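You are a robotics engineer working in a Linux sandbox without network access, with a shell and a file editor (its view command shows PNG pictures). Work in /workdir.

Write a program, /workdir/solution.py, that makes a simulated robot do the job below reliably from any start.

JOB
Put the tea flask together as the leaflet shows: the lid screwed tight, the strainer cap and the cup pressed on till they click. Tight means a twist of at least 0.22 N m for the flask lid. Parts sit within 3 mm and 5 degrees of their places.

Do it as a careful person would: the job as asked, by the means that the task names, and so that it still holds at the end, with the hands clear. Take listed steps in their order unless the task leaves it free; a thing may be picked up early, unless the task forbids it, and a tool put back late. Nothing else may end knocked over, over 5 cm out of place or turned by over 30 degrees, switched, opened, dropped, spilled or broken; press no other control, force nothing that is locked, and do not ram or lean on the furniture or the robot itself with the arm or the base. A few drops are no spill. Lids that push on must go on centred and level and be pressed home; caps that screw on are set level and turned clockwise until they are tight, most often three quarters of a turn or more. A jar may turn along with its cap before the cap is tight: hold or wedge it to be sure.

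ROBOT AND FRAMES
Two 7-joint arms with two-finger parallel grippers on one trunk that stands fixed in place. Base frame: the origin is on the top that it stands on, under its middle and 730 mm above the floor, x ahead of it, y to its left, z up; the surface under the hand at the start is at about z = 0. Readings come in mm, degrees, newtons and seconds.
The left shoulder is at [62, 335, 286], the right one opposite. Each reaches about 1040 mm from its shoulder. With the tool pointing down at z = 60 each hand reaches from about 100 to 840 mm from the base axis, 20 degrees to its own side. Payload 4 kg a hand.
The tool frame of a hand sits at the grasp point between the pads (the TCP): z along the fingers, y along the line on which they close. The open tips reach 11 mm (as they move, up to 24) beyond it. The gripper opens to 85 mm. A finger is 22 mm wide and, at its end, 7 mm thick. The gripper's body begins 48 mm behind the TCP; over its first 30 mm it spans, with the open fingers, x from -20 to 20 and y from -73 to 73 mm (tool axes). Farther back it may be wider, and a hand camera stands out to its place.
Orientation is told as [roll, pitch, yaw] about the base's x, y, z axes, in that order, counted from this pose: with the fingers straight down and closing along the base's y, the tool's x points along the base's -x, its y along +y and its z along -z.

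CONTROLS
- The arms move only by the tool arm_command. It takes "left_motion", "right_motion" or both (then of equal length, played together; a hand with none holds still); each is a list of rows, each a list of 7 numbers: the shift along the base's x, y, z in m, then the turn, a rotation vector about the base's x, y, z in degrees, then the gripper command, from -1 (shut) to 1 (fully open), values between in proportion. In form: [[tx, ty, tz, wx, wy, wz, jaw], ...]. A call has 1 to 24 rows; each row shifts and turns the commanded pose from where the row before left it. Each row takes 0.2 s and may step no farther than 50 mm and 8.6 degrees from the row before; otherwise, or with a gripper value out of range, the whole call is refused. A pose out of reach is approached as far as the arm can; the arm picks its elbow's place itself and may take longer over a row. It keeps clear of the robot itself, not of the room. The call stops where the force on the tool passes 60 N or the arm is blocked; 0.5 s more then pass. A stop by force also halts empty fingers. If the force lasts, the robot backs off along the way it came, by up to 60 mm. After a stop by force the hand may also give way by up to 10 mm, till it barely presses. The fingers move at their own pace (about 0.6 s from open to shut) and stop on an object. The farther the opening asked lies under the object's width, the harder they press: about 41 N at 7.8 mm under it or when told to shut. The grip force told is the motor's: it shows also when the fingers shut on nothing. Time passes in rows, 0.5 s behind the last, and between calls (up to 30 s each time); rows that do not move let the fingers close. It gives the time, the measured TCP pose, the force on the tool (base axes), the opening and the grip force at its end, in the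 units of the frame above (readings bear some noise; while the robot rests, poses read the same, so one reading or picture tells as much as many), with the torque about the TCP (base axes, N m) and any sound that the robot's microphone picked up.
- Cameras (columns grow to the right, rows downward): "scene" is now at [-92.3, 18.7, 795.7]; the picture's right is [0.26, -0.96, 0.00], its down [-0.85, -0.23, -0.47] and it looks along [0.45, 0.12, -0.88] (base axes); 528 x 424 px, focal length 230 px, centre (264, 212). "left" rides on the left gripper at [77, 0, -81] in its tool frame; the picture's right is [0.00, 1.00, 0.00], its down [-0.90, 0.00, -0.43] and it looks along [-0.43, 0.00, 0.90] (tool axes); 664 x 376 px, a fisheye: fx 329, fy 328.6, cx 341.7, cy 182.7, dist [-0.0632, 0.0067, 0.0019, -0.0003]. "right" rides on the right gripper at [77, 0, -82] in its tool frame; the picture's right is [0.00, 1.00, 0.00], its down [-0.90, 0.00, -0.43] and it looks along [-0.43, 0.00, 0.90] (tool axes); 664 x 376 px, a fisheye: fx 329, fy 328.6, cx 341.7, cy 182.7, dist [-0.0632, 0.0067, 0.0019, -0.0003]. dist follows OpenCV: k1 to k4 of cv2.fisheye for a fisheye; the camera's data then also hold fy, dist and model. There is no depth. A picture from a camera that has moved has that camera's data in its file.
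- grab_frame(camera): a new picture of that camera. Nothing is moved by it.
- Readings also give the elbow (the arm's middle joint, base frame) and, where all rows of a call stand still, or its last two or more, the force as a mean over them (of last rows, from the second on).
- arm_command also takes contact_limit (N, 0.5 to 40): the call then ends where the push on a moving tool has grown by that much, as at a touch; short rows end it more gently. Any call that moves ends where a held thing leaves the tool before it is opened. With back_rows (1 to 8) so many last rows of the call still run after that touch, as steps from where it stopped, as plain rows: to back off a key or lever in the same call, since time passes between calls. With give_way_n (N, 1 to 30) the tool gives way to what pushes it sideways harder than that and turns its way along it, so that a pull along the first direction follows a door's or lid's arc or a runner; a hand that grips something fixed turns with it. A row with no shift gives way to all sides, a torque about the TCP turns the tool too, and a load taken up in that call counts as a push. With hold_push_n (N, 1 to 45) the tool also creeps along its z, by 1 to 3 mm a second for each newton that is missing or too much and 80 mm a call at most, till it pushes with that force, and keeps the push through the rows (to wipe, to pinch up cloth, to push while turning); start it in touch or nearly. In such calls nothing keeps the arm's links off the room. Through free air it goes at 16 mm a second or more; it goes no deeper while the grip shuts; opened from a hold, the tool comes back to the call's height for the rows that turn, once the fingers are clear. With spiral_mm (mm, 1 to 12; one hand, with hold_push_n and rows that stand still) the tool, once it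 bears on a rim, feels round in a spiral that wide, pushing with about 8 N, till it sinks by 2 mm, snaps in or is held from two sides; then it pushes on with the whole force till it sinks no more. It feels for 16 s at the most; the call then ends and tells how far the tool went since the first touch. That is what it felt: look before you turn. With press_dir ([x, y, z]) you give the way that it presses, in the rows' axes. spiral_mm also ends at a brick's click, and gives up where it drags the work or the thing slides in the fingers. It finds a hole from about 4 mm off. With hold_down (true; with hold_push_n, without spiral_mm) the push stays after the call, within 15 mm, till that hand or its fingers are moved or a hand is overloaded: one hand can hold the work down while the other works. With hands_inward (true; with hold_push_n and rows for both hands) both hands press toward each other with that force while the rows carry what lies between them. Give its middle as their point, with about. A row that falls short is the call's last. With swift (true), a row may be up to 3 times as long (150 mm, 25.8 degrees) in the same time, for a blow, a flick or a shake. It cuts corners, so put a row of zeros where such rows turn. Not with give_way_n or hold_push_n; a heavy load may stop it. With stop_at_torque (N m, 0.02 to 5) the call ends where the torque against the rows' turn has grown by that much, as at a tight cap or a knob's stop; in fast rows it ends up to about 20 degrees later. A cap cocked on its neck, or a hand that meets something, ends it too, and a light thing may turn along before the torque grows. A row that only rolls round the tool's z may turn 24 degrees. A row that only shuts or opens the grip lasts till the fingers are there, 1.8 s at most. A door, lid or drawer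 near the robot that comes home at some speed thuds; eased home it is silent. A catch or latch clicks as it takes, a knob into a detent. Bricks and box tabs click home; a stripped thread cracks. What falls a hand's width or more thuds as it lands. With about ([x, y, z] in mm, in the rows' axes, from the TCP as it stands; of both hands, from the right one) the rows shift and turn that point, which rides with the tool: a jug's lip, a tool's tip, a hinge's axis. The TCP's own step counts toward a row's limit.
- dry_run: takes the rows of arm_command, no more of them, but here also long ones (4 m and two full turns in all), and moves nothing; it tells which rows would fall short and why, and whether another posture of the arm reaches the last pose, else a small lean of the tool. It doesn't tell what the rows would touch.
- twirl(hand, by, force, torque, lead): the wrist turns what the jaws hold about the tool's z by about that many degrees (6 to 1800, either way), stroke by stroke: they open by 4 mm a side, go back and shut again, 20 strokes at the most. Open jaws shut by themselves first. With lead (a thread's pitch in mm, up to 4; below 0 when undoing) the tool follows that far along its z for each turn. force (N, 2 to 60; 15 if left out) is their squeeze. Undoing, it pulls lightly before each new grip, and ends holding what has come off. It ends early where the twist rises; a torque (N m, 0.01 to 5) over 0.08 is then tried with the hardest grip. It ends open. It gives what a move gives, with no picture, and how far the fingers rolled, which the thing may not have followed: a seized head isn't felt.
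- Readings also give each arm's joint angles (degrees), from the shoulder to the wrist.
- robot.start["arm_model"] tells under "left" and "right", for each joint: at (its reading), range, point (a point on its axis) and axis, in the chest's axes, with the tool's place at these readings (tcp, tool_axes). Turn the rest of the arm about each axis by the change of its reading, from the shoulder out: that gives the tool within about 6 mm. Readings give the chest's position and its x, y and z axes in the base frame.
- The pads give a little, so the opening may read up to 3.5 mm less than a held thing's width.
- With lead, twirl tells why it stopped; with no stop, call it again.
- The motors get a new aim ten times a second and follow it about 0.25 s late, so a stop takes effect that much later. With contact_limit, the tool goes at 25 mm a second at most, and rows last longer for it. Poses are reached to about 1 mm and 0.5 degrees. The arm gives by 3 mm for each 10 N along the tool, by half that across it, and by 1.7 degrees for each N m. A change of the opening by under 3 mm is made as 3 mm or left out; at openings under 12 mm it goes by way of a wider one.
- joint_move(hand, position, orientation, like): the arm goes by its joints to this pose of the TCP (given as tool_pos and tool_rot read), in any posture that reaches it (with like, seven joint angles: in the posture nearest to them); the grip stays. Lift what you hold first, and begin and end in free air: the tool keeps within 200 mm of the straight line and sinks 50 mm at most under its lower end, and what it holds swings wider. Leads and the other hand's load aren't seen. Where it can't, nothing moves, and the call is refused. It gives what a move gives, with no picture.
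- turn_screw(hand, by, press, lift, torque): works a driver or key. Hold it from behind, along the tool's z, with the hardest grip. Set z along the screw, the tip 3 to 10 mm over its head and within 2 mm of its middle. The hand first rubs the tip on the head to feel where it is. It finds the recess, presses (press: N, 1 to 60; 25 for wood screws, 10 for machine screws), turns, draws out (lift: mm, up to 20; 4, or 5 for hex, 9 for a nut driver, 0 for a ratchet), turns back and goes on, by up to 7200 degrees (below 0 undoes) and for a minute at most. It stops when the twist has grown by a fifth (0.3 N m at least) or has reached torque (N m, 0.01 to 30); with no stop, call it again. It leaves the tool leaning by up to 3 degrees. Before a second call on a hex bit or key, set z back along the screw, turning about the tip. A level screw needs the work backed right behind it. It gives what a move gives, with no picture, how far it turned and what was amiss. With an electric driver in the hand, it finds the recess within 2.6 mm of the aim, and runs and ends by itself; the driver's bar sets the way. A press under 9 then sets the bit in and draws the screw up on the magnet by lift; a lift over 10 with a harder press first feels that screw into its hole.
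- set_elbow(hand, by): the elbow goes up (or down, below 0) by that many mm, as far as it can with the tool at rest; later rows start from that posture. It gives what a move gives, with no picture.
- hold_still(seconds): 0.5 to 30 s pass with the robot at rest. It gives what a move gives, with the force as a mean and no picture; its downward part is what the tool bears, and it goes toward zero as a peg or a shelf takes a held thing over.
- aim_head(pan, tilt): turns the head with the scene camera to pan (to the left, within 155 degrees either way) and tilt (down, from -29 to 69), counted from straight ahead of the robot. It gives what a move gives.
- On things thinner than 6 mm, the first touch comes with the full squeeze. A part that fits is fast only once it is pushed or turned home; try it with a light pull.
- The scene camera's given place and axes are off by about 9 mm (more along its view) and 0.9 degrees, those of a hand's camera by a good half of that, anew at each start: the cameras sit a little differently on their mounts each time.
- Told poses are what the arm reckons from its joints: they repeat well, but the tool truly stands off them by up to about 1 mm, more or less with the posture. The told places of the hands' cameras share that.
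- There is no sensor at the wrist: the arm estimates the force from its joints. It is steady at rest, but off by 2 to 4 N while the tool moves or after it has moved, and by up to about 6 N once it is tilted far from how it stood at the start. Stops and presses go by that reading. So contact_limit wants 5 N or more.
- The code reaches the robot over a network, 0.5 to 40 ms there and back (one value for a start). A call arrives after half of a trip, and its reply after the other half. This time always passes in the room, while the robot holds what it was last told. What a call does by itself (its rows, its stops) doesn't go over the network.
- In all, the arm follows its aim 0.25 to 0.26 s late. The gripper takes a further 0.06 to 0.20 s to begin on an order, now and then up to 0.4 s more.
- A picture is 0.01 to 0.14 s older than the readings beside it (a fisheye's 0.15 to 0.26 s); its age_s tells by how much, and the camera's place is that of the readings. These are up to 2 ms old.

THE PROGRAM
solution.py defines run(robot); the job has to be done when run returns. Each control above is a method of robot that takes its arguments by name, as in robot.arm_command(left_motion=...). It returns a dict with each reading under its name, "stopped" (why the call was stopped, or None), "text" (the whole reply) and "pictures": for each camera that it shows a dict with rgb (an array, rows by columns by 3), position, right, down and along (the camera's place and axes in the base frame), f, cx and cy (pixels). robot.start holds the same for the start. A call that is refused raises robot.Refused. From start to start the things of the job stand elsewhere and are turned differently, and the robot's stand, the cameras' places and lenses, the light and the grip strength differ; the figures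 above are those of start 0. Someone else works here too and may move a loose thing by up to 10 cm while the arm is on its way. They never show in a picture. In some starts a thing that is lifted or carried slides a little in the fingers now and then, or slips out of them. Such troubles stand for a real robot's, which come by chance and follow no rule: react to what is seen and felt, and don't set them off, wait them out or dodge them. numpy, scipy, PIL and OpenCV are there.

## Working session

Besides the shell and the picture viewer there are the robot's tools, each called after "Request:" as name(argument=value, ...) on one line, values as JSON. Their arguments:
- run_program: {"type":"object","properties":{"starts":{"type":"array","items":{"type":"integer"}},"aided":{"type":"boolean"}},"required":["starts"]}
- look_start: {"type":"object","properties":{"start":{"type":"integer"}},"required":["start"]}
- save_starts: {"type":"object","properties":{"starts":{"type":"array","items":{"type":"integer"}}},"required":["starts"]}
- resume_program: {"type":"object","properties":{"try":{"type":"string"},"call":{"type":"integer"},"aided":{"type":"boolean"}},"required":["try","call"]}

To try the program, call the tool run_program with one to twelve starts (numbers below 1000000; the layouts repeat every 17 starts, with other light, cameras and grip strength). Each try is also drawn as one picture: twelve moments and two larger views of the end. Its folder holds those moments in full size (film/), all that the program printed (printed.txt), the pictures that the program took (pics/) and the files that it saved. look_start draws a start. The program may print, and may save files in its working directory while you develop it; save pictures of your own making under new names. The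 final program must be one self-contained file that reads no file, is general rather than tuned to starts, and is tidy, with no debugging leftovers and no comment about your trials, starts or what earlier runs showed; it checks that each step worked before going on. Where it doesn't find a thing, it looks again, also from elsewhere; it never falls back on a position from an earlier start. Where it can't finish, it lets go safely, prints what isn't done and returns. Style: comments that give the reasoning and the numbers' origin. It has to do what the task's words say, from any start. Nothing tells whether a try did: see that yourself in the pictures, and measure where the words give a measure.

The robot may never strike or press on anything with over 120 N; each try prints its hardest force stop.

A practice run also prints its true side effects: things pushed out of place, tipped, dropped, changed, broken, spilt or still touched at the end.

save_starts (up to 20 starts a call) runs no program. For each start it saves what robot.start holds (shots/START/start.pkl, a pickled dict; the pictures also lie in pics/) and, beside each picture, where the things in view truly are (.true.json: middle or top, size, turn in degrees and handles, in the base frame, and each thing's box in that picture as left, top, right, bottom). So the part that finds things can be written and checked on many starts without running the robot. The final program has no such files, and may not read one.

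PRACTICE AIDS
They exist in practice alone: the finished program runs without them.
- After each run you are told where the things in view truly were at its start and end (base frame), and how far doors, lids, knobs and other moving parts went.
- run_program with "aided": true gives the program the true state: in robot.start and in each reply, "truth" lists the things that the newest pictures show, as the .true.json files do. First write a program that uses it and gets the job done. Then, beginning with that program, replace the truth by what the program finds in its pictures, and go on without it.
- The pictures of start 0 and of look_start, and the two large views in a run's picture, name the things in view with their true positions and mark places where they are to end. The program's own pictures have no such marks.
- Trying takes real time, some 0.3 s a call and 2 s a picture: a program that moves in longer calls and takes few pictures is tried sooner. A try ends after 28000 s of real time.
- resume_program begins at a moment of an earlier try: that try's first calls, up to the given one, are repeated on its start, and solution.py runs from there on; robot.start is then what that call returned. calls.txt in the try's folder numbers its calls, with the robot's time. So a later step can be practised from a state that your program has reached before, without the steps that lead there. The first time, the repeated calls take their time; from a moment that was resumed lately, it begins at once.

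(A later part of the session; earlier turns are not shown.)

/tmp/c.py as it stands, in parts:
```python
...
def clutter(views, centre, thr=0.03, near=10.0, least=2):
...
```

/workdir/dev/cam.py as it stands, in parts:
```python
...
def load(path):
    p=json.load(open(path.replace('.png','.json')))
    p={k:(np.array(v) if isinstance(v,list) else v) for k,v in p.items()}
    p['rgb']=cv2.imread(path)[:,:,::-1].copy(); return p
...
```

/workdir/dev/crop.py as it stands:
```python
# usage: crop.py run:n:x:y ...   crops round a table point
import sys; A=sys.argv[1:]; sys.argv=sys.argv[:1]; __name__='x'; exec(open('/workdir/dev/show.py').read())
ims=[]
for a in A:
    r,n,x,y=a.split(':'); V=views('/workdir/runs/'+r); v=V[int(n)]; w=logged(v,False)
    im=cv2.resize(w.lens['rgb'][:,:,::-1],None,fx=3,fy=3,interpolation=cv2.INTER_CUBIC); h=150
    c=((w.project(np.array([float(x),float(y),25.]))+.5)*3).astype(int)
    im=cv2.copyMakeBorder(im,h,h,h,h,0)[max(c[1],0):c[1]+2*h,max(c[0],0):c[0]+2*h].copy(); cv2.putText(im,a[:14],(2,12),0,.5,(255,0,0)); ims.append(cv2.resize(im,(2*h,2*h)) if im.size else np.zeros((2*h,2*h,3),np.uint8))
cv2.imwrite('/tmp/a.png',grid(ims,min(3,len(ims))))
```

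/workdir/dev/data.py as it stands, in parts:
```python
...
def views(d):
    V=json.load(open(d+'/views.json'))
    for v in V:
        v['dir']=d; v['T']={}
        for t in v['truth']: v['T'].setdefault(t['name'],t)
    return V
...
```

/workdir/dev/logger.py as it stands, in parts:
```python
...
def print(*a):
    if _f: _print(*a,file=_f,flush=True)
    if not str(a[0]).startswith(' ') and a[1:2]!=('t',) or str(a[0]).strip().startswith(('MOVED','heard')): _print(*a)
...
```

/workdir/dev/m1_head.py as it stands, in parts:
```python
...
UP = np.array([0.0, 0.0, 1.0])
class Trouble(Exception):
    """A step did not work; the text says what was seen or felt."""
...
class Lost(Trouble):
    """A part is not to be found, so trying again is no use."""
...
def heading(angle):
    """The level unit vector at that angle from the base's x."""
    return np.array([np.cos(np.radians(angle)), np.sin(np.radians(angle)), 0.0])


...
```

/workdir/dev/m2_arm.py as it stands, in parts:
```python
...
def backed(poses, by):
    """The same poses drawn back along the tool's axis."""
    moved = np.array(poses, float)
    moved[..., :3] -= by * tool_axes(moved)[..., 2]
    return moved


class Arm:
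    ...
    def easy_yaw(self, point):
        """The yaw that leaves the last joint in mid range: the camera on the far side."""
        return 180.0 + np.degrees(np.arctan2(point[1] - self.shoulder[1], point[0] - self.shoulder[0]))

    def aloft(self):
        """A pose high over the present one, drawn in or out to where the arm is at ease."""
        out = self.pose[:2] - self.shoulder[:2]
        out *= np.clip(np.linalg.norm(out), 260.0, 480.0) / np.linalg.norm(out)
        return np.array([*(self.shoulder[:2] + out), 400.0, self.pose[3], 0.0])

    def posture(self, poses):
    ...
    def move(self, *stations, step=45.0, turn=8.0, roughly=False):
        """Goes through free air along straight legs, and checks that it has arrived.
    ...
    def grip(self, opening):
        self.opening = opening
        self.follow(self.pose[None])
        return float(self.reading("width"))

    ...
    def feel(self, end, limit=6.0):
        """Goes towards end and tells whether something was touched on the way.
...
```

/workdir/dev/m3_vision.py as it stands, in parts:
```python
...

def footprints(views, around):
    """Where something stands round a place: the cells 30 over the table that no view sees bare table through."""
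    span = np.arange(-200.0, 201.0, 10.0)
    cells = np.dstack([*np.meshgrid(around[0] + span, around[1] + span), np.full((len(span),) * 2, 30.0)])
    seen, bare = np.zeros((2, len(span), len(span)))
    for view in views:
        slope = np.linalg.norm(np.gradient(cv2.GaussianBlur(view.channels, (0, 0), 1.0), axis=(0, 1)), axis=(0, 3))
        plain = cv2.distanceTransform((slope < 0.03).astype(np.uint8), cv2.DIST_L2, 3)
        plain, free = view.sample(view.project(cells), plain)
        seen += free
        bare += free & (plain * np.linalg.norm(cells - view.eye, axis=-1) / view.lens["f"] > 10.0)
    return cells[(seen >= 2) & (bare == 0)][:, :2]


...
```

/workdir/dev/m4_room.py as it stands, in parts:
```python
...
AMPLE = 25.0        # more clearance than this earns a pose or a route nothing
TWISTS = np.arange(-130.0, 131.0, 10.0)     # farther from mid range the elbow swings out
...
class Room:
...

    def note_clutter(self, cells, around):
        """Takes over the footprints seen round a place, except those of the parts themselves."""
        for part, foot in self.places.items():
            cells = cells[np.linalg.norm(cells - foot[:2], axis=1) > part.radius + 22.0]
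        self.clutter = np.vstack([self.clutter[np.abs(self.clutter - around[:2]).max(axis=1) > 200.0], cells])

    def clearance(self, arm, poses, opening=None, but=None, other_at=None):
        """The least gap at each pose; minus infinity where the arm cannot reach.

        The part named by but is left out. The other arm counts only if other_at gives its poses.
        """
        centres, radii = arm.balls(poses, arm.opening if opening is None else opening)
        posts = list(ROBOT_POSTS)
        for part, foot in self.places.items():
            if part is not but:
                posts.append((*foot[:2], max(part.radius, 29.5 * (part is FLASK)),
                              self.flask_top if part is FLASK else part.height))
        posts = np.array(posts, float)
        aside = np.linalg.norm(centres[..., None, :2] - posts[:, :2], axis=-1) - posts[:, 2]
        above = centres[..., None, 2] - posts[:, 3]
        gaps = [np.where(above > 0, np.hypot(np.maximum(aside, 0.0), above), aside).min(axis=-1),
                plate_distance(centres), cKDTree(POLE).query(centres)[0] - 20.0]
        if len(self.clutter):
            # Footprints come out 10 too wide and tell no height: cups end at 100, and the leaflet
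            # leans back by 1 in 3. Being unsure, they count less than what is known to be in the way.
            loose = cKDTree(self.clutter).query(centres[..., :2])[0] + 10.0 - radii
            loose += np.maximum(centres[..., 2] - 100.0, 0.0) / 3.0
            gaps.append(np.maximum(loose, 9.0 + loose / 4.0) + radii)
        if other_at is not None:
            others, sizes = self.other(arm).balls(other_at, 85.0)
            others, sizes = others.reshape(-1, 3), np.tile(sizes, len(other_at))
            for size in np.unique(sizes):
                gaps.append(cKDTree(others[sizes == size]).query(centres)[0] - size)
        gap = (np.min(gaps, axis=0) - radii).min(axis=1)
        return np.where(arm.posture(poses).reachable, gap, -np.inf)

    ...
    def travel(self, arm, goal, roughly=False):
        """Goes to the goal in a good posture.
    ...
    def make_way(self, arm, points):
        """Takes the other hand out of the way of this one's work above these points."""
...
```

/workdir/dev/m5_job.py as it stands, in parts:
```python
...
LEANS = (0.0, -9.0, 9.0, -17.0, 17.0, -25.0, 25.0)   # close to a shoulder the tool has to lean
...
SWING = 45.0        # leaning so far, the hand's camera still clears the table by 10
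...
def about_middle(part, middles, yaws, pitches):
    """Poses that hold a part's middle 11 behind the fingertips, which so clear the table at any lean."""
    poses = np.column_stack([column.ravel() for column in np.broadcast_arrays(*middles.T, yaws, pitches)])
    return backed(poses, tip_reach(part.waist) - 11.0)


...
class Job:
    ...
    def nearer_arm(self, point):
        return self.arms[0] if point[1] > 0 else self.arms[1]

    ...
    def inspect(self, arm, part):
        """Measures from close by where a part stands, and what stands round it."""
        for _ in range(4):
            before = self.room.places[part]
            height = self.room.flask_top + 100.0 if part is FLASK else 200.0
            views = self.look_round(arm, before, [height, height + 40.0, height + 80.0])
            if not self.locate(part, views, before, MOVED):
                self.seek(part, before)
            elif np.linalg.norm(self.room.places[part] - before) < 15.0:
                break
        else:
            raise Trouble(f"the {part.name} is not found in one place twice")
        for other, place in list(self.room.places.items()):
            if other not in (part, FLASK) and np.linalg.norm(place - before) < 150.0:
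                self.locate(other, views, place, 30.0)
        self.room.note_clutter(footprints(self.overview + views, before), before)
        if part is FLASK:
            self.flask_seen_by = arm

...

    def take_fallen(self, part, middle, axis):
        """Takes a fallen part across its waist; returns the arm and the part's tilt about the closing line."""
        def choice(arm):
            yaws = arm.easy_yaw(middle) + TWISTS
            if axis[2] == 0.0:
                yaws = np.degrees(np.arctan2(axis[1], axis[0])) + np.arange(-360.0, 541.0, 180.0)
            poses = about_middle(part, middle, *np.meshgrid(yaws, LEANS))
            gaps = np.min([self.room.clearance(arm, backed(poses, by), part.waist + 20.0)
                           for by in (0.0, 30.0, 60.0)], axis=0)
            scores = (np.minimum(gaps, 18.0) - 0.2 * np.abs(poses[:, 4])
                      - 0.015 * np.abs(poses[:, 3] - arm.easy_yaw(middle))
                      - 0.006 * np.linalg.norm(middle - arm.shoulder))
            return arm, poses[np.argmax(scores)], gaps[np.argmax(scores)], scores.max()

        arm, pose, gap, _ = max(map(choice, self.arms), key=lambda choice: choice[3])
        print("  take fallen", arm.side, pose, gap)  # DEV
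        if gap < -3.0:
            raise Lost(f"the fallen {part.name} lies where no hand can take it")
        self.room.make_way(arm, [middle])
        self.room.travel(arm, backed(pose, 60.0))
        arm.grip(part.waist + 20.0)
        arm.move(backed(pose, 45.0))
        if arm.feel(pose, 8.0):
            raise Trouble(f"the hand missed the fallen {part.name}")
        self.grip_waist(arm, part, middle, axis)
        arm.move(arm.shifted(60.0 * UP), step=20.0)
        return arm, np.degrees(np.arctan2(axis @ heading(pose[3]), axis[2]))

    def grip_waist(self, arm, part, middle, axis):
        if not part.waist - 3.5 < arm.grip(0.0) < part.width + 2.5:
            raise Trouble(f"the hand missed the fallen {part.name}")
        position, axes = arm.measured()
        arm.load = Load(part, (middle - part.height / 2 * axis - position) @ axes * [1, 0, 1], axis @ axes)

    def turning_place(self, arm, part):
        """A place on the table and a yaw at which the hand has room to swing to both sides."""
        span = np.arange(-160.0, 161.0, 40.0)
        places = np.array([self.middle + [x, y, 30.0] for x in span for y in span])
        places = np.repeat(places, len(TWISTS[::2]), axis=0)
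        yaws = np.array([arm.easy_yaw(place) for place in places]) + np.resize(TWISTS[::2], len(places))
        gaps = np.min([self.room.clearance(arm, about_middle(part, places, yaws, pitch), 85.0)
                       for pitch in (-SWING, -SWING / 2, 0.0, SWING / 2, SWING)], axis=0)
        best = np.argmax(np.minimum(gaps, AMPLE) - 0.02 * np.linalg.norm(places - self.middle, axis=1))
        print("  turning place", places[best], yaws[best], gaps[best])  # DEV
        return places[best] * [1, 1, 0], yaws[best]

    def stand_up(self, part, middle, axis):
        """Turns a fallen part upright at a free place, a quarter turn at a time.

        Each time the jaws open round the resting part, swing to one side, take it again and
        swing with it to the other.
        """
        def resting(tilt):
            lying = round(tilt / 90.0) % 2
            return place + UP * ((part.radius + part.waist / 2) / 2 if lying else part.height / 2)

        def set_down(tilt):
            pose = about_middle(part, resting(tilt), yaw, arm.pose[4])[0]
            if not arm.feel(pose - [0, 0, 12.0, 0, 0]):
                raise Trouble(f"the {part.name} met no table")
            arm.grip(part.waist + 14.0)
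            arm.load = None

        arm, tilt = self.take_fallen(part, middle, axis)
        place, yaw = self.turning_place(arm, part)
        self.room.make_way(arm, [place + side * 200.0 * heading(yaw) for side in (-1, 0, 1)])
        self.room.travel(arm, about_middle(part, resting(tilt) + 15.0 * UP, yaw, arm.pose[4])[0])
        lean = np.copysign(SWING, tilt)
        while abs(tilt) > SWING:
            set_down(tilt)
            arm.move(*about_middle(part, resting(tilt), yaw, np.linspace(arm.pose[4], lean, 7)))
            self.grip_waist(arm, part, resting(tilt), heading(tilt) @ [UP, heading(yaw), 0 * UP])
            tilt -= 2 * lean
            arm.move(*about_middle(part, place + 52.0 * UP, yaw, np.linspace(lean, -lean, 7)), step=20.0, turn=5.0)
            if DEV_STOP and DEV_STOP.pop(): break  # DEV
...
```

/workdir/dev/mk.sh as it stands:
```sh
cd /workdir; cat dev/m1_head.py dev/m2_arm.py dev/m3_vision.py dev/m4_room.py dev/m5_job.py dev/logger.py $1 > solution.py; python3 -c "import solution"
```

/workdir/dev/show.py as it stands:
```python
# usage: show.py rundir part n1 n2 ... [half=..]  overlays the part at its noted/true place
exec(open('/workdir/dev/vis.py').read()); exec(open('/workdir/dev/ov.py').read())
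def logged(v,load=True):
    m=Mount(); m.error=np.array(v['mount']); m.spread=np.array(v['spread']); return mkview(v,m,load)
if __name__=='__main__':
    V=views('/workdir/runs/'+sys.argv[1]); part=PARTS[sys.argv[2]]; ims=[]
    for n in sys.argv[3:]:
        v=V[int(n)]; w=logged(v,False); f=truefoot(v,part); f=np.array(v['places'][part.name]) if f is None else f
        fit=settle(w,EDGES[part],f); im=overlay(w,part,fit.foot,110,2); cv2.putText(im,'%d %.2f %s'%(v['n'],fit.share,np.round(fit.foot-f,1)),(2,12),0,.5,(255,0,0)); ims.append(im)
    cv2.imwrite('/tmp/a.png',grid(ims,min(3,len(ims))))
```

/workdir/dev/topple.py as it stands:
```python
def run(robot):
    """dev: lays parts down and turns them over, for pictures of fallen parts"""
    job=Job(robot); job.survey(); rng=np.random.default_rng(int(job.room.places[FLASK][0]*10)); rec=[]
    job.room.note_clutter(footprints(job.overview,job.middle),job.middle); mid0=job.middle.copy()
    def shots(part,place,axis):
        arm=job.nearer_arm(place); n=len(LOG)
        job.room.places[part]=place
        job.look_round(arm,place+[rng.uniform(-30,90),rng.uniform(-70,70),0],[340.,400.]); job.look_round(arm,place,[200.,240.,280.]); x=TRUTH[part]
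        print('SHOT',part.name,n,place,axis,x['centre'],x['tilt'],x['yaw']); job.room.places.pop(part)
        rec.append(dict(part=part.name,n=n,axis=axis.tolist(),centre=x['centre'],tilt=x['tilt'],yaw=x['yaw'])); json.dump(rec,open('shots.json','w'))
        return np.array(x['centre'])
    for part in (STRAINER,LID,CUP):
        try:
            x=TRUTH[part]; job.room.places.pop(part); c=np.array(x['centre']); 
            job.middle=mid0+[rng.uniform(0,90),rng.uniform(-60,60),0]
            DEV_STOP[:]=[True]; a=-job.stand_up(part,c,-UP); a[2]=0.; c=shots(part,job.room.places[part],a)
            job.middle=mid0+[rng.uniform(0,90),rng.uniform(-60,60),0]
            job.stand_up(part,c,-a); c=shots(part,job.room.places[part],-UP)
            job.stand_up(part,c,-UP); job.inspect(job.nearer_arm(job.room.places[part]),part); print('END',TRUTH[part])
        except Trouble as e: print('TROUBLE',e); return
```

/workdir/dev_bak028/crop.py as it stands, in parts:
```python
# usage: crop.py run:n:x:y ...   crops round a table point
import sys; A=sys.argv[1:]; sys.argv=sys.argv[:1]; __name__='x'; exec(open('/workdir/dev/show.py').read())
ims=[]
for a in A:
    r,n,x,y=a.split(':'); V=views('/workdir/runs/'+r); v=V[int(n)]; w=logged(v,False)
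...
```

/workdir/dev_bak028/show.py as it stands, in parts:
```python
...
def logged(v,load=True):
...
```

Request:
run_program(starts=[37,13], aided=true)

```text
start 37: the program crashed; ended at 4 s after 5 calls; force stops 0; side effects: none; picture: runs/029_start37/film.png
truly, at the start (base frame, mm): tea flask middle [365.0, -121.0, 74.0], turned 173.0 degrees; seal ring middle [400.0, -45.0, 5.0], turned -170.0 degrees; tea strainer middle [281.0, -97.0, 33.0], turned 129.0 degrees; strainer cap middle [190.0, -240.0, 11.0], turned -68.0 degrees; flask lid middle [455.0, -177.0, 27.0], turned 154.0 degrees; flask cup middle [546.0, -13.0, 20.0], turned -14.0 degrees; flask leaflet middle [462.0, 182.0, 133.0], turned 0.0 degrees; tall guest glass middle [733.0, 42.0, 50.0], turned -171.0 degrees
truly, at the end (base frame, mm): tea flask middle [365.0, -121.0, 74.0], turned 173.0 degrees; seal ring middle [400.0, -45.0, 5.0], turned -170.0 degrees; tea strainer middle [281.0, -97.0, 33.0], turned 129.0 degrees; strainer cap middle [190.0, -240.0, 11.0], turned -68.0 degrees; flask lid middle [455.0, -177.0, 27.0], turned 154.0 degrees; flask cup middle [546.0, -13.0, 20.0], turned -14.0 degrees; flask leaflet middle [462.0, 182.0, 133.0], turned 0.0 degrees; tall guest glass middle [733.0, 42.0, 50.0], turned -171.0 degrees
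Traceback (most recent call last):
  File "solution.py", line 1413, in run
    job=Job(robot); job.survey(); rng=np.random.default_rng(int(job.room.places[FLASK][0]*10)); rec=[]
                    ~~~~~~~~~~^^
  File "solution.py", line 949, in survey
    views += self.look_round(arm, arm.aloft(), [400.0])
             ~~~~~~~~~~~~~~~^^^^^^^^^^^^^^^^^^^^^^^^^^^
  File "solution.py", line 922, in look_round
    self.room.make_way(arm, [point])
    ~~~~~~~~~~~~~~~~~~^^^^^^^^^^^^^^
  File "solution.py", line 840, in make_way
    self.travel(idle, poses[choice], roughly=True)
    ~~~~~~~~~~~^^^^^^^^^^^^^^^^^^^^^^^^^^^^^^^^^^^
  File "solution.py", line 826, in travel
    self.go(arm, arm.aloft(), roughly=True)
    ~~~~~~~^^^^^^^^^^^^^^^^^^^^^^^^^^^^^^^^
  File "solution.py", line 813, in go
    raise Trouble(f"the {arm.side} hand has no way to {np.round(goal[:3])}")
<run_path>.Trouble: the right hand has no way to [ 414. -352.  400.]

start 13: the program ran to its end; ended at 223 s after 118 calls; force stops 0; side effects: none; picture: runs/029_start13/film.png
truly, at the start (base frame, mm): tea flask middle [198.0, 6.0, 74.0], turned -10.0 degrees; seal ring middle [248.0, 122.0, 5.0], turned -59.0 degrees; tea strainer middle [189.0, 215.0, 33.0], turned -104.0 degrees; strainer cap middle [218.0, 305.0, 11.0], turned 129.0 degrees; flask lid middle [293.0, 215.0, 27.0], turned -79.0 degrees; flask cup middle [87.0, 143.0, 20.0], turned 61.0 degrees; flask leaflet middle [492.0, 216.0, 133.0], turned -74.0 degrees; tall guest glass middle [342.0, -233.0, 50.0], turned 99.0 degrees; guest cup middle [430.0, -233.0, 36.0], turned -86.0 degrees; ventilator leaflet middle [429.0, 800.0, 133.0], turned -90.0 degrees; cracked propeller middle [130.0, 565.0, 16.0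], turned -70.0 degrees; dimpled guest glass middle [260.0, -238.0, 28.0], turned 37.0 degrees; guest cup middle [174.0, -233.0, 36.0], turned 111.0 degrees; wire guard middle [130.0, 800.0, 145.0], turned -90.0 degrees; thumb nut middle [130.0, 800.0, 131.0], turned -90.0 degrees; guest cup middle [428.0, -330.0, 36.0], turned 51.0 degrees
truly, at the end (base frame, mm): 
    MOVED strainer [189.0, 215.0, 33.0] -> [324.0, 59.0, 20.0] tilt 86 t 116.1 ['look_round']
SHOT strainer 11 [320.1  58.4   0. ] [ 0.6 -0.8  0. ] [324.0, 59.0, 20.0] 86 51.0
SHOT strainer 17 [375.4 117.1   0. ] [-0. -0. -1.] [324.0, 59.0, 20.0] 86 51.0
TROUBLE the hand missed the fallen strainer
```

```bash
cd /workdir; cat runs/029_start13/log.txt | cut -c1-170 | tail -22; python3 dev/crop.py 029_start13:11:324:59 029_start13:14:324:59 029_start13:15:324:59 029_start13:17:375:117 029_start13:20:375:117 029_start13:21:375:117
```

```text
    find 7 locate/locate_missing cup [-1.3  3.8 -0. ] 0.69/2 (0.34/2 [192   8]) d8.2
    find 7 locate/locate_missing seal ring [-0.1  2.3 -0. ] 0.77/3 d6.3
    find 7 locate/locate_missing strainer cap [0.5 4.3 0. ] 0.81/3 (0.43/2 [185 207]) d4.9
    find 7 locate/locate_missing strainer [0.3 2.6 0. ] 0.70/2 (0.51/3 [ 256 -324]) d4.7
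    find 7 locate/locate_missing lid [0.3 2.2 0. ] 0.84/4 (0.61/3 [ 256 -240]) d4.3
    find 7 locate/locate_missing flask [-1.2  1.5  0. ] 0.50/2 (0.20/1 [180  -1]) d4.3
    find 10 locate/survey cup [-3.8 -0.8 -0. ] 0.80/3 d8.1
    find 10 locate/survey seal ring [ 1.2 -1.5  0. ] 0.79/3 d7.7
    find 10 locate/survey strainer cap [ 1.8  1.9 -0. ] 0.75/2 d7.5
    find 10 locate/survey strainer [0.6 0.1 0.1] 0.74/3 d5.8
    find 10 locate/survey lid [1.5 0.3 0. ] 0.71/3 (0.37/2 [425 247]) d5.6
    find 10 locate/survey flask [ 0.1 -1.2  0. ] 0.53/3 d5.0
  take fallen right [189.  215.   44.8 256.7   0. ] 24.229959192232137
  turning place [320.1  58.4  30. ] 126.18821672380756 25.065195721366777
    MOVED strainer [189.0, 215.0, 33.0] -> [324.0, 59.0, 20.0] tilt 86 t 116.1 ['look_round']
SHOT strainer 11 [320.1  58.4   0. ] [ 0.6 -0.8  0. ] [324.0, 59.0, 20.0] 86 51.0
  take fallen left [324.   59.   31.8 126.2   0. ] 34.63614142076956
  turning place [375.4 117.1  30. ] 55.97824331096777 6.217787838219621
SHOT strainer 17 [375.4 117.1   0. ] [-0. -0. -1.] [324.0, 59.0, 20.0] 86 51.0
  take fallen left [324.   59.   31.8 134.3   0. ] 36.82941252175505
TROUBLE the hand missed the fallen strainer
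```

View /workdir/runs/029_start13/film.png

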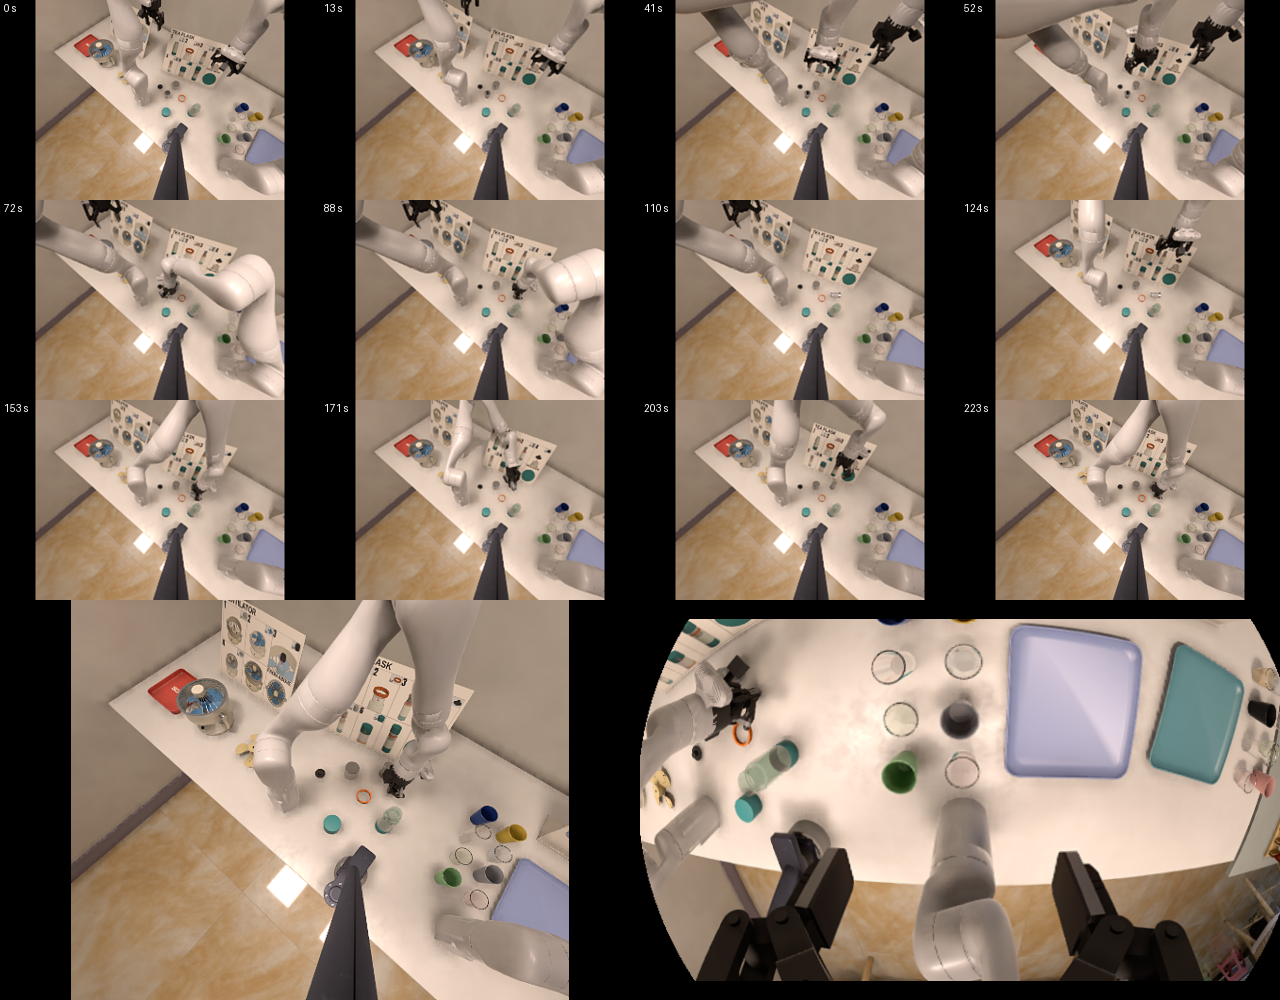

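View /tmp/a.png

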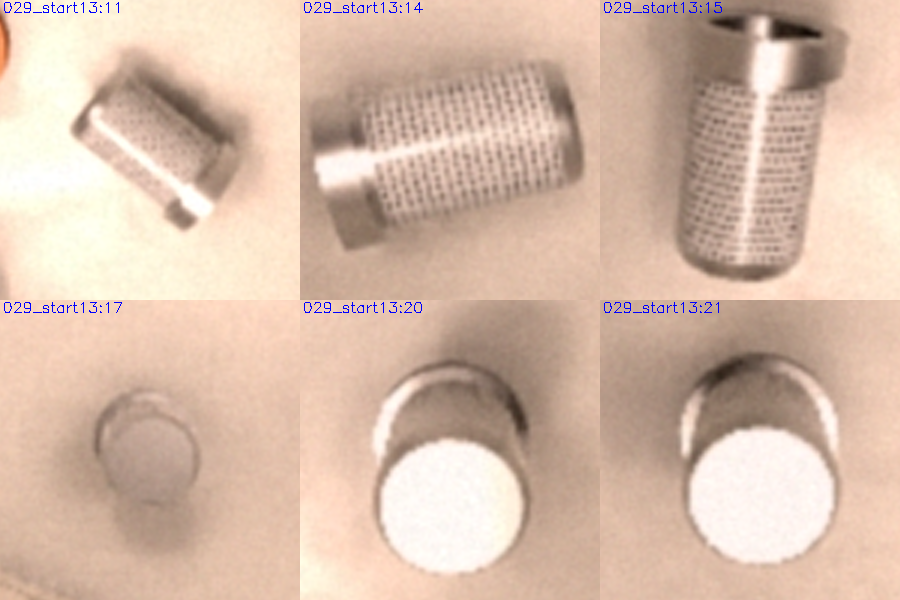

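```bash
cd /workdir; python3 - <<'E'
import json
L=json.load(open('runs/029_start13/views.json'))
for v in L[10:]: print(v['n'],[round(x) for x in v['pose']],[(t['centre'],t['tilt']) for t in v['truth'] if t['name']=='tea strainer'],len(v['truth']))
import cv2,numpy as np
ims=[cv2.imread(f'runs/029_start13/v0{n}.png') for n in (17,18,20,21)]
cv2.imwrite('/tmp/b.png',np.vstack([np.hstack(ims[:2]),np.hstack(ims[2:])]))
E
```

```text
10 [208, 182, 340, 245, 0] [([189.0, 215.0, 33.0], 0)] 8
11 [369, 122, 340, 256, 0] [([324.0, 59.0, 20.0], 86)] 15
12 [369, 122, 340, 146, 0] [([324.0, 59.0, 20.0], 86)] 15
13 [369, 122, 340, 36, 0] [([324.0, 59.0, 20.0], 86)] 15
14 [320, 58, 200, 24, 0] [([324.0, 59.0, 20.0], 86)] 15
15 [320, 58, 200, 134, 0] [([324.0, 59.0, 20.0], 86)] 15
16 [320, 58, 200, 244, 0] [([324.0, 59.0, 20.0], 86)] 15
17 [397, 111, 340, 37, 0] [] 0
18 [397, 111, 340, 147, 0] [] 0
19 [397, 111, 340, 257, 0] [] 0
20 [375, 117, 200, 256, 0] [] 0
21 [375, 117, 200, 146, 0] [] 0
22 [375, 117, 200, 36, 0] [] 0
```

View /tmp/b.png

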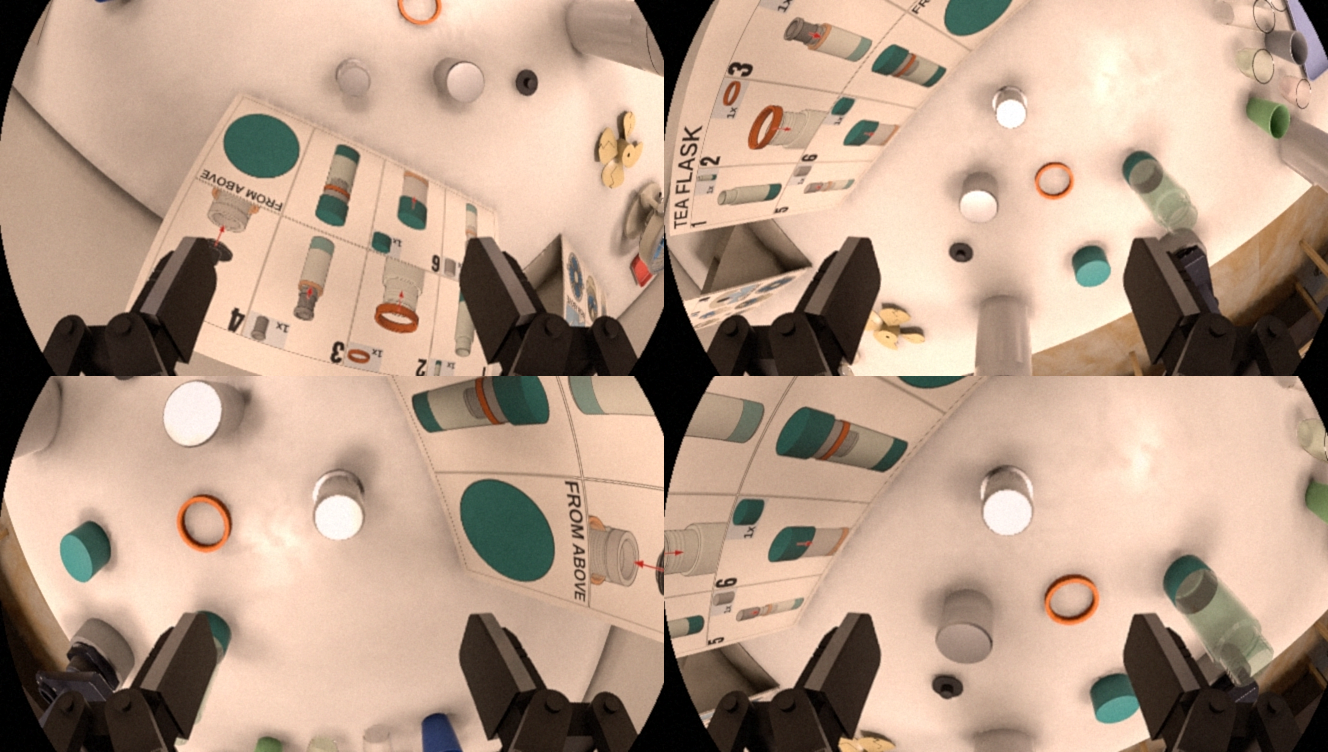

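```bash
cd /workdir/dev; cat > ed.py <<'E'
def sub(f,a,b,n=1):
    s=open('/workdir/dev/'+f).read(); assert s.count(a)>=1,(f,a); open('/workdir/dev/'+f,'w').write(s.replace(a,b) if n==0 else s.replace(a,b,n))
def swap(f,start,end,new):
    s=open('/workdir/dev/'+f).read(); i=s.index(start); j=s.index(end,i+1); open('/workdir/dev/'+f,'w').write(s[:i]+new+s[j:])
E
python3 - <<'E'
from ed import *
sub('m2_arm.py','''        return np.array([*(self.shoulder[:2] + out), 400.0, self.pose[3], 0.0])
''','''        easy = self.easy_yaw(self.pose)
        return np.array([*(self.shoulder[:2] + out), 400.0, np.clip(self.pose[3], easy - 110.0, easy + 110.0), 0.0])
''')
sub('m3_vision.py','def footprints(views, around):','def footprints(views, around, reach):')
sub('m3_vision.py','span = np.arange(-200.0, 201.0, 10.0)','span = np.arange(-reach, reach + 1.0, 10.0)')
swap('m4_room.py','    def note_clutter','    def clearance','''    def note_clutter(self, views, around, reach):
        """Takes over the footprints seen round a place, except those of the parts themselves."""
        cells = footprints(views, around, reach)
        for part, foot in self.places.items():
            cells = cells[np.linalg.norm(cells - foot[:2], axis=1) > part.radius + 22.0]
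        self.clutter = np.vstack([self.clutter[np.abs(self.clutter - around[:2]).max(axis=1) > reach], cells])

''')
sub('m5_job.py','self.room.note_clutter(footprints(self.overview + views, before), before)','self.room.note_clutter(self.overview + views, before, 200.0)')
swap('m5_job.py','    def take_fallen','    def grip_waist','''    def fallen_grasp(self, arm, part, middle, axis):
        """The best pose to take a fallen part across its waist with this hand, and its clearance."""
        yaws = arm.easy_yaw(middle) + TWISTS
        if axis[2] == 0.0:
            yaws = np.degrees(np.arctan2(axis[1], axis[0])) + np.arange(-360.0, 541.0, 180.0)
        poses = about_middle(part, middle, *np.meshgrid(yaws, LEANS))
        gaps = np.min([self.room.clearance(arm, backed(poses, by), part.waist + 20.0) for by in (0.0, 30.0, 60.0)], axis=0)
        best = np.argmax(np.minimum(gaps, 18.0) - 0.2 * np.abs(poses[:, 4])
                         - 0.015 * np.abs(poses[:, 3] - arm.easy_yaw(middle)))
        return poses[best], min(gaps[best], 18.0)

''')
swap('m5_job.py','    def turning_place','    def stand_up','''    def turning_place(self, arm, part):
        """A pose near the parts' middle from which the hand can swing to both sides, and its clearance."""
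        span = np.arange(-200.0, 201.0, 40.0)
        poses = np.array([[*place, arm.easy_yaw(place) + twist, 0.0] for twist in TWISTS[::2]
                          for place in (self.middle + [x, y, 30.0] for x in span for y in span)])
        gaps = np.min([self.room.clearance(arm, about_middle(part, poses[:, :3], poses[:, 3], pitch), 85.0)
                       for pitch in np.linspace(-SWING, SWING, 5)], axis=0)
        best = np.argmax(np.minimum(gaps, AMPLE) - 0.02 * np.linalg.norm(poses[:, :3] - self.middle, axis=1))
        return poses[best], min(gaps[best], AMPLE)

''')
sub('m5_job.py','''        arm, tilt = self.take_fallen(part, middle, axis)
        place, yaw = self.turning_place(arm, part)
        self.room.make_way(arm, [place + side * 200.0 * heading(yaw) for side in (-1, 0, 1)])
''','''        plans = [(arm, *self.fallen_grasp(arm, part, middle, axis), *self.turning_place(arm, part)) for arm in self.arms]
        arm, pose, gap, turning, _ = max(plans, key=lambda plan: 2.0 * plan[2] + plan[4]
                                         - 0.01 * np.linalg.norm(middle - plan[0].shoulder))
        print("  stand up", [(p[0].side, *p[1:]) for p in plans], arm.side)  # DEV
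        if gap < -3.0:
            raise Lost(f"the fallen {part.name} lies where no hand can take it")
        place, yaw = turning[:3] * [1, 1, 0], turning[3]
        tilt = np.degrees(np.arctan2(axis @ heading(pose[3]), axis[2]))     # about the closing line
        self.room.make_way(arm, [middle, place - 150.0 * heading(yaw), place + 150.0 * heading(yaw)])
        self.room.travel(arm, backed(pose, 60.0))
        arm.grip(part.waist + 20.0)
        arm.move(backed(pose, 45.0))
        if arm.feel(pose, 8.0):
            raise Trouble(f"the hand missed the fallen {part.name}")
        self.grip_waist(arm, part, middle, axis)
''')
sub('topple.py','job.room.note_clutter(footprints(job.overview,job.middle),job.middle)','job.room.note_clutter(job.overview,job.middle,400.)')
sub('topple.py',"return np.array(x['centre'])","return place+UP*(part.height/2 if axis[2] else (part.radius+part.waist/2)/2)")
sub('topple.py',"rec.append(dict(","rec.append(dict(place=place.tolist(),")
sub('topple.py',"x=TRUTH[part]; job.room.places.pop(part); c=np.array(x['centre']); ","job.inspect(job.nearer_arm(job.room.places[part]),part); c=job.room.places.pop(part)+UP*part.height/2")
sub('topple.py',"job.middle=mid0+[rng.uniform(0,90),rng.uniform(-60,60),0]","job.middle=mid0+[rng.uniform(-20,20),rng.uniform(-20,20),0]",0)
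sub('topple.py',"; print('END',TRUTH[part])","")
E
sh mk.sh dev/topple.py
```

```text
(no output)
```

Request:
run_program(starts=[37,13,9,5], aided=true)

```text
start 37: the program ran to its end; ended at 149 s after 83 calls; force stops 0; side effects: none; picture: runs/030_start37/film.png
truly, at the start (base frame, mm): tea flask middle [365.0, -121.0, 74.0], turned 173.0 degrees; seal ring middle [400.0, -45.0, 5.0], turned -170.0 degrees; tea strainer middle [281.0, -97.0, 33.0], turned 129.0 degrees; strainer cap middle [190.0, -240.0, 11.0], turned -68.0 degrees; flask lid middle [455.0, -177.0, 27.0], turned 154.0 degrees; flask cup middle [546.0, -13.0, 20.0], turned -14.0 degrees; flask leaflet middle [462.0, 182.0, 133.0], turned 0.0 degrees; tall guest glass middle [733.0, 42.0, 50.0], turned -171.0 degrees
truly, at the end (base frame, mm): tea flask middle [365.0, -121.0, 74.0], turned 173.0 degrees; seal ring middle [400.0, -45.0, 5.0], turned -170.0 degrees; tea strainer middle [576.0, -180.0, 20.0], turned 40.0 degrees; strainer cap middle [190.0, -240.0, 11.0], turned -68.0 degrees; flask lid middle [455.0, -177.0, 27.0], turned 154.0 degrees; flask cup middle [546.0, -13.0, 20.0], turned -14.0 degrees; guest cup middle [733.0, -126.0, 36.0], turned -159.0 degrees; dimpled guest glass middle [738.0, -40.0, 28.0], turned 127.0 degrees; dimpled guest glass middle [829.0, -125.0, 28.0], turned -171.0 degrees; tall guest glass middle [733.0, 42.0, 50.0], turned -171.0 degrees; guest cup middle [825.0, -39.0, 36.0], turned 40.0 degrees; dimpled guest glass middle [830.0, 45.0, 28.0], turned 140.0 degrees; guest cup middle [733.0, 130.0, 36.0], turned 4.0 degrees; flask leaflet middle [462.0, 182.0, 133.0], turned 0.0 degrees; guest cup middle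 [829.0, 128.0, 36.0], turned 141.0 degrees
    MOVED strainer [281.0, -97.0, 33.0] -> [576.0, -180.0, 20.0] tilt 86 t 131.0 ['look_round']
SHOT strainer 14 [ 574.3 -179.3    0. ] [ 0.8 -0.6  0. ] [576.0, -180.0, 20.0] 86 40.0
TROUBLE the left hand stayed 9 mm short of a pose (stopped in row 17 (right hand): the arm was blocked (hand on the other arm); the commanded pose is now the measured one)

start 13: the program ran to its end; ended at 525 s after 254 calls; force stops 1, the hardest at 69 N; side effects: tf lid is still touched; picture: runs/030_start13/film.png
truly, at the start (base frame, mm): tea flask middle [198.0, 6.0, 74.0], turned -10.0 degrees; seal ring middle [248.0, 122.0, 5.0], turned -59.0 degrees; tea strainer middle [189.0, 215.0, 33.0], turned -104.0 degrees; strainer cap middle [218.0, 305.0, 11.0], turned 129.0 degrees; flask lid middle [293.0, 215.0, 27.0], turned -79.0 degrees; flask cup middle [87.0, 143.0, 20.0], turned 61.0 degrees; flask leaflet middle [492.0, 216.0, 133.0], turned -74.0 degrees; tall guest glass middle [342.0, -233.0, 50.0], turned 99.0 degrees; guest cup middle [430.0, -233.0, 36.0], turned -86.0 degrees; ventilator leaflet middle [429.0, 800.0, 133.0], turned -90.0 degrees; cracked propeller middle [130.0, 565.0, 16.0], turned -70.0 degrees; dimpled guest glass middle [260.0, -238.0, 28.0], turned 37.0 degrees; guest cup middle [174.0, -233.0, 36.0], turned 111.0 degrees; wire guard middle [130.0, 800.0, 145.0], turned -90.0 degrees; thumb nut middle [130.0, 800.0, 131.0], turned -90.0 degrees; guest cup middle [428.0, -330.0, 36.0], turned 51.0 degrees
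truly, at the end (base frame, mm): tea flask middle [198.0, 6.0, 74.0], turned -10.0 degrees; seal ring middle [251.0, 121.0, 5.0], turned -58.0 degrees; tea strainer middle [312.0, 70.0, 33.0], turned 49.0 degrees; strainer cap middle [218.0, 305.0, 11.0], turned 129.0 degrees; flask lid middle [326.0, 80.0, 92.0], turned -123.0 degrees; flask cup middle [87.0, 143.0, 20.0], turned 61.0 degrees; flask leaflet middle [492.0, 216.0, 133.0], turned -74.0 degrees; tall guest glass middle [342.0, -233.0, 50.0], turned 99.0 degrees; dimpled guest glass middle [260.0, -238.0, 28.0], turned 37.0 degrees; guest cup middle [430.0, -233.0, 36.0], turned -86.0 degrees; guest cup middle [174.0, -233.0, 36.0], turned 111.0 degrees; guest cup middle [261.0, -325.0, 36.0], turned -50.0 degrees; dimpled guest glass middle [345.0, -330.0, 28.0], turned 50.0 degrees; dimpled guest glass middle [175.0, -329.0, 28.0], turned 99.0 degrees; guest cup middle [428.0, -330.0, 36.0], turned 51.0 degrees
    MOVED strainer [189.0, 215.0, 33.0] -> [323.0, 37.0, 20.0] tilt 86 t 134.1 ['look_round']
SHOT strainer 14 [323.4  39.2   0. ] [ 0.3 -1.   0. ] [323.0, 37.0, 20.0] 86 147.0
SHOT strainer 20 [312.4  72.1   0. ] [-0. -0. -1.] [323.0, 37.0, 20.0] 86 147.0
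    MOVED strainer [323.0, 37.0, 20.0] -> [312.0, 70.0, 33.0] tilt 0 t 317.1 ['look_round', 'inspect']
    MOVED lid [293.0, 215.0, 27.0] -> [197.0, 216.0, 26.0] tilt 90 t 400.0 ['look_round']
SHOT lid 32 [197.5 215.8   0. ] [-1.  -0.1  0. ] [197.0, 216.0, 26.0] 90 96.0
    MOVED lid [197.0, 216.0, 26.0] -> [199.0, 122.0, 31.0] tilt 166 t 479.6 ['look_round']
SHOT lid 38 [203.3 121.7   0. ] [-0. -0. -1.] [199.0, 122.0, 31.0] 166 149.0
TROUBLE the left hand stayed 36 mm short of a pose (stopped in row 5 (left hand): the force on the tool passed its limit at 69 N (the readings are from after the stop); the commanded pose is now the measured one)

start 9: the program ran to its end; ended at 78 s after 46 calls; force stops 0; side effects: none; picture: runs/030_start9/film.png
truly, at the start (base frame, mm): tea flask middle [266.0, 594.0, 74.0], turned -95.0 degrees; seal ring middle [241.0, 760.0, 5.0], turned 147.0 degrees; tea strainer middle [135.0, 661.0, 33.0], turned -161.0 degrees; strainer cap middle [344.0, 803.0, 11.0], turned 69.0 degrees; flask lid middle [270.0, 442.0, 27.0], turned 125.0 degrees; flask cup middle [111.0, 559.0, 20.0], turned -105.0 degrees; small tray middle [330.0, 35.0, 9.0], turned -90.0 degrees; guest set leaflet middle [607.0, -85.0, 160.0], turned -90.0 degrees; dimpled guest glass middle [395.0, 220.0, 28.0], turned 50.0 degrees; guest cup middle [311.0, 225.0, 36.0], turned -50.0 degrees; guest cup middle [478.0, 220.0, 36.0], turned 51.0 degrees; dimpled guest glass middle [226.0, 221.0, 28.0], turned 99.0 degrees; tall guest glass middle [393.0, 317.0, 50.0], turned 99.0 degrees; dimpled guest glass middle [310.0, 312.0, 28.0], turned 37.0 degrees; guest cup middle [480.0, 317.0, 36.0], turned -86.0 degrees; guest cup middle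 [224.0, 317.0, 36.0], turned 111.0 degrees
truly, at the end (base frame, mm): tea flask middle [266.0, 594.0, 74.0], turned -95.0 degrees; seal ring middle [241.0, 760.0, 5.0], turned 147.0 degrees; tea strainer middle [131.0, 715.0, 33.0], turned -154.0 degrees; strainer cap middle [344.0, 803.0, 11.0], turned 69.0 degrees; flask lid middle [270.0, 442.0, 27.0], turned 125.0 degrees; flask cup middle [111.0, 559.0, 20.0], turned -105.0 degrees; guest cup middle [224.0, 317.0, 36.0], turned 111.0 degrees; guest set leaflet middle [607.0, -85.0, 160.0], turned -90.0 degrees; dimpled guest glass middle [310.0, 312.0, 28.0], turned 37.0 degrees; small tray middle [330.0, 35.0, 9.0], turned -90.0 degrees; flask leaflet middle [536.0, 777.0, 133.0], turned -96.0 degrees; guest cup middle [311.0, 225.0, 36.0], turned -50.0 degrees; dimpled guest glass middle [395.0, 220.0, 28.0], turned 50.0 degrees; guest cup middle [478.0, 220.0, 36.0], turned 51.0 degrees; tall guest glass middle [393.0, 317.0, 50.0], turned 99.0 degrees; dimpled guest glass middle [226.0, 221.0, 28.0], turned 99.0 degrees
TROUBLE the hand missed the fallen strainer

start 5: the program ran to its end; ended at 185 s after 92 calls; force stops 0; side effects: tf strainer is still touched; picture: runs/030_start5/film.png
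truly, at the start (base frame, mm): tea flask middle [306.0, -59.0, 74.0], turned -139.0 degrees; seal ring middle [245.0, -158.0, 5.0], turned -135.0 degrees; tea strainer middle [390.0, 42.0, 33.0], turned -63.0 degrees; strainer cap middle [372.0, -162.0, 11.0], turned -115.0 degrees; flask lid middle [496.0, -46.0, 27.0], turned 65.0 degrees; flask cup middle [567.0, -193.0, 20.0], turned 114.0 degrees; flask leaflet middle [456.0, 218.0, 133.0], turned -2.0 degrees; guest cup middle [733.0, -126.0, 36.0], turned -159.0 degrees
truly, at the end (base frame, mm): tea flask middle [306.0, -59.0, 74.0], turned -139.0 degrees; seal ring middle [242.0, -130.0, 5.0], turned -119.0 degrees; tea strainer middle [363.0, -187.0, 38.0], turned -33.0 degrees; strainer cap middle [372.0, -162.0, 11.0], turned -115.0 degrees; flask lid middle [496.0, -46.0, 27.0], turned 65.0 degrees; flask cup middle [567.0, -193.0, 20.0], turned 114.0 degrees; guest cup middle [733.0, -126.0, 36.0], turned -159.0 degrees; dimpled guest glass middle [738.0, -40.0, 28.0], turned 127.0 degrees; flask leaflet middle [456.0, 218.0, 133.0], turned -2.0 degrees; cracked propeller middle [-65.0, -170.0, 16.0], turned 20.0 degrees; tall guest glass middle [733.0, 42.0, 50.0], turned -171.0 degrees
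    MOVED strainer [390.0, 42.0, 33.0] -> [285.0, -192.0, 19.0] tilt 87 t 135.9 ['look_round']
SHOT strainer 14 [ 289.7 -188.5    0. ] [-1.  -0.1  0. ] [285.0, -192.0, 19.0] 87 101.0
TROUBLE the left hand stayed 3 mm short of a pose (None)
```

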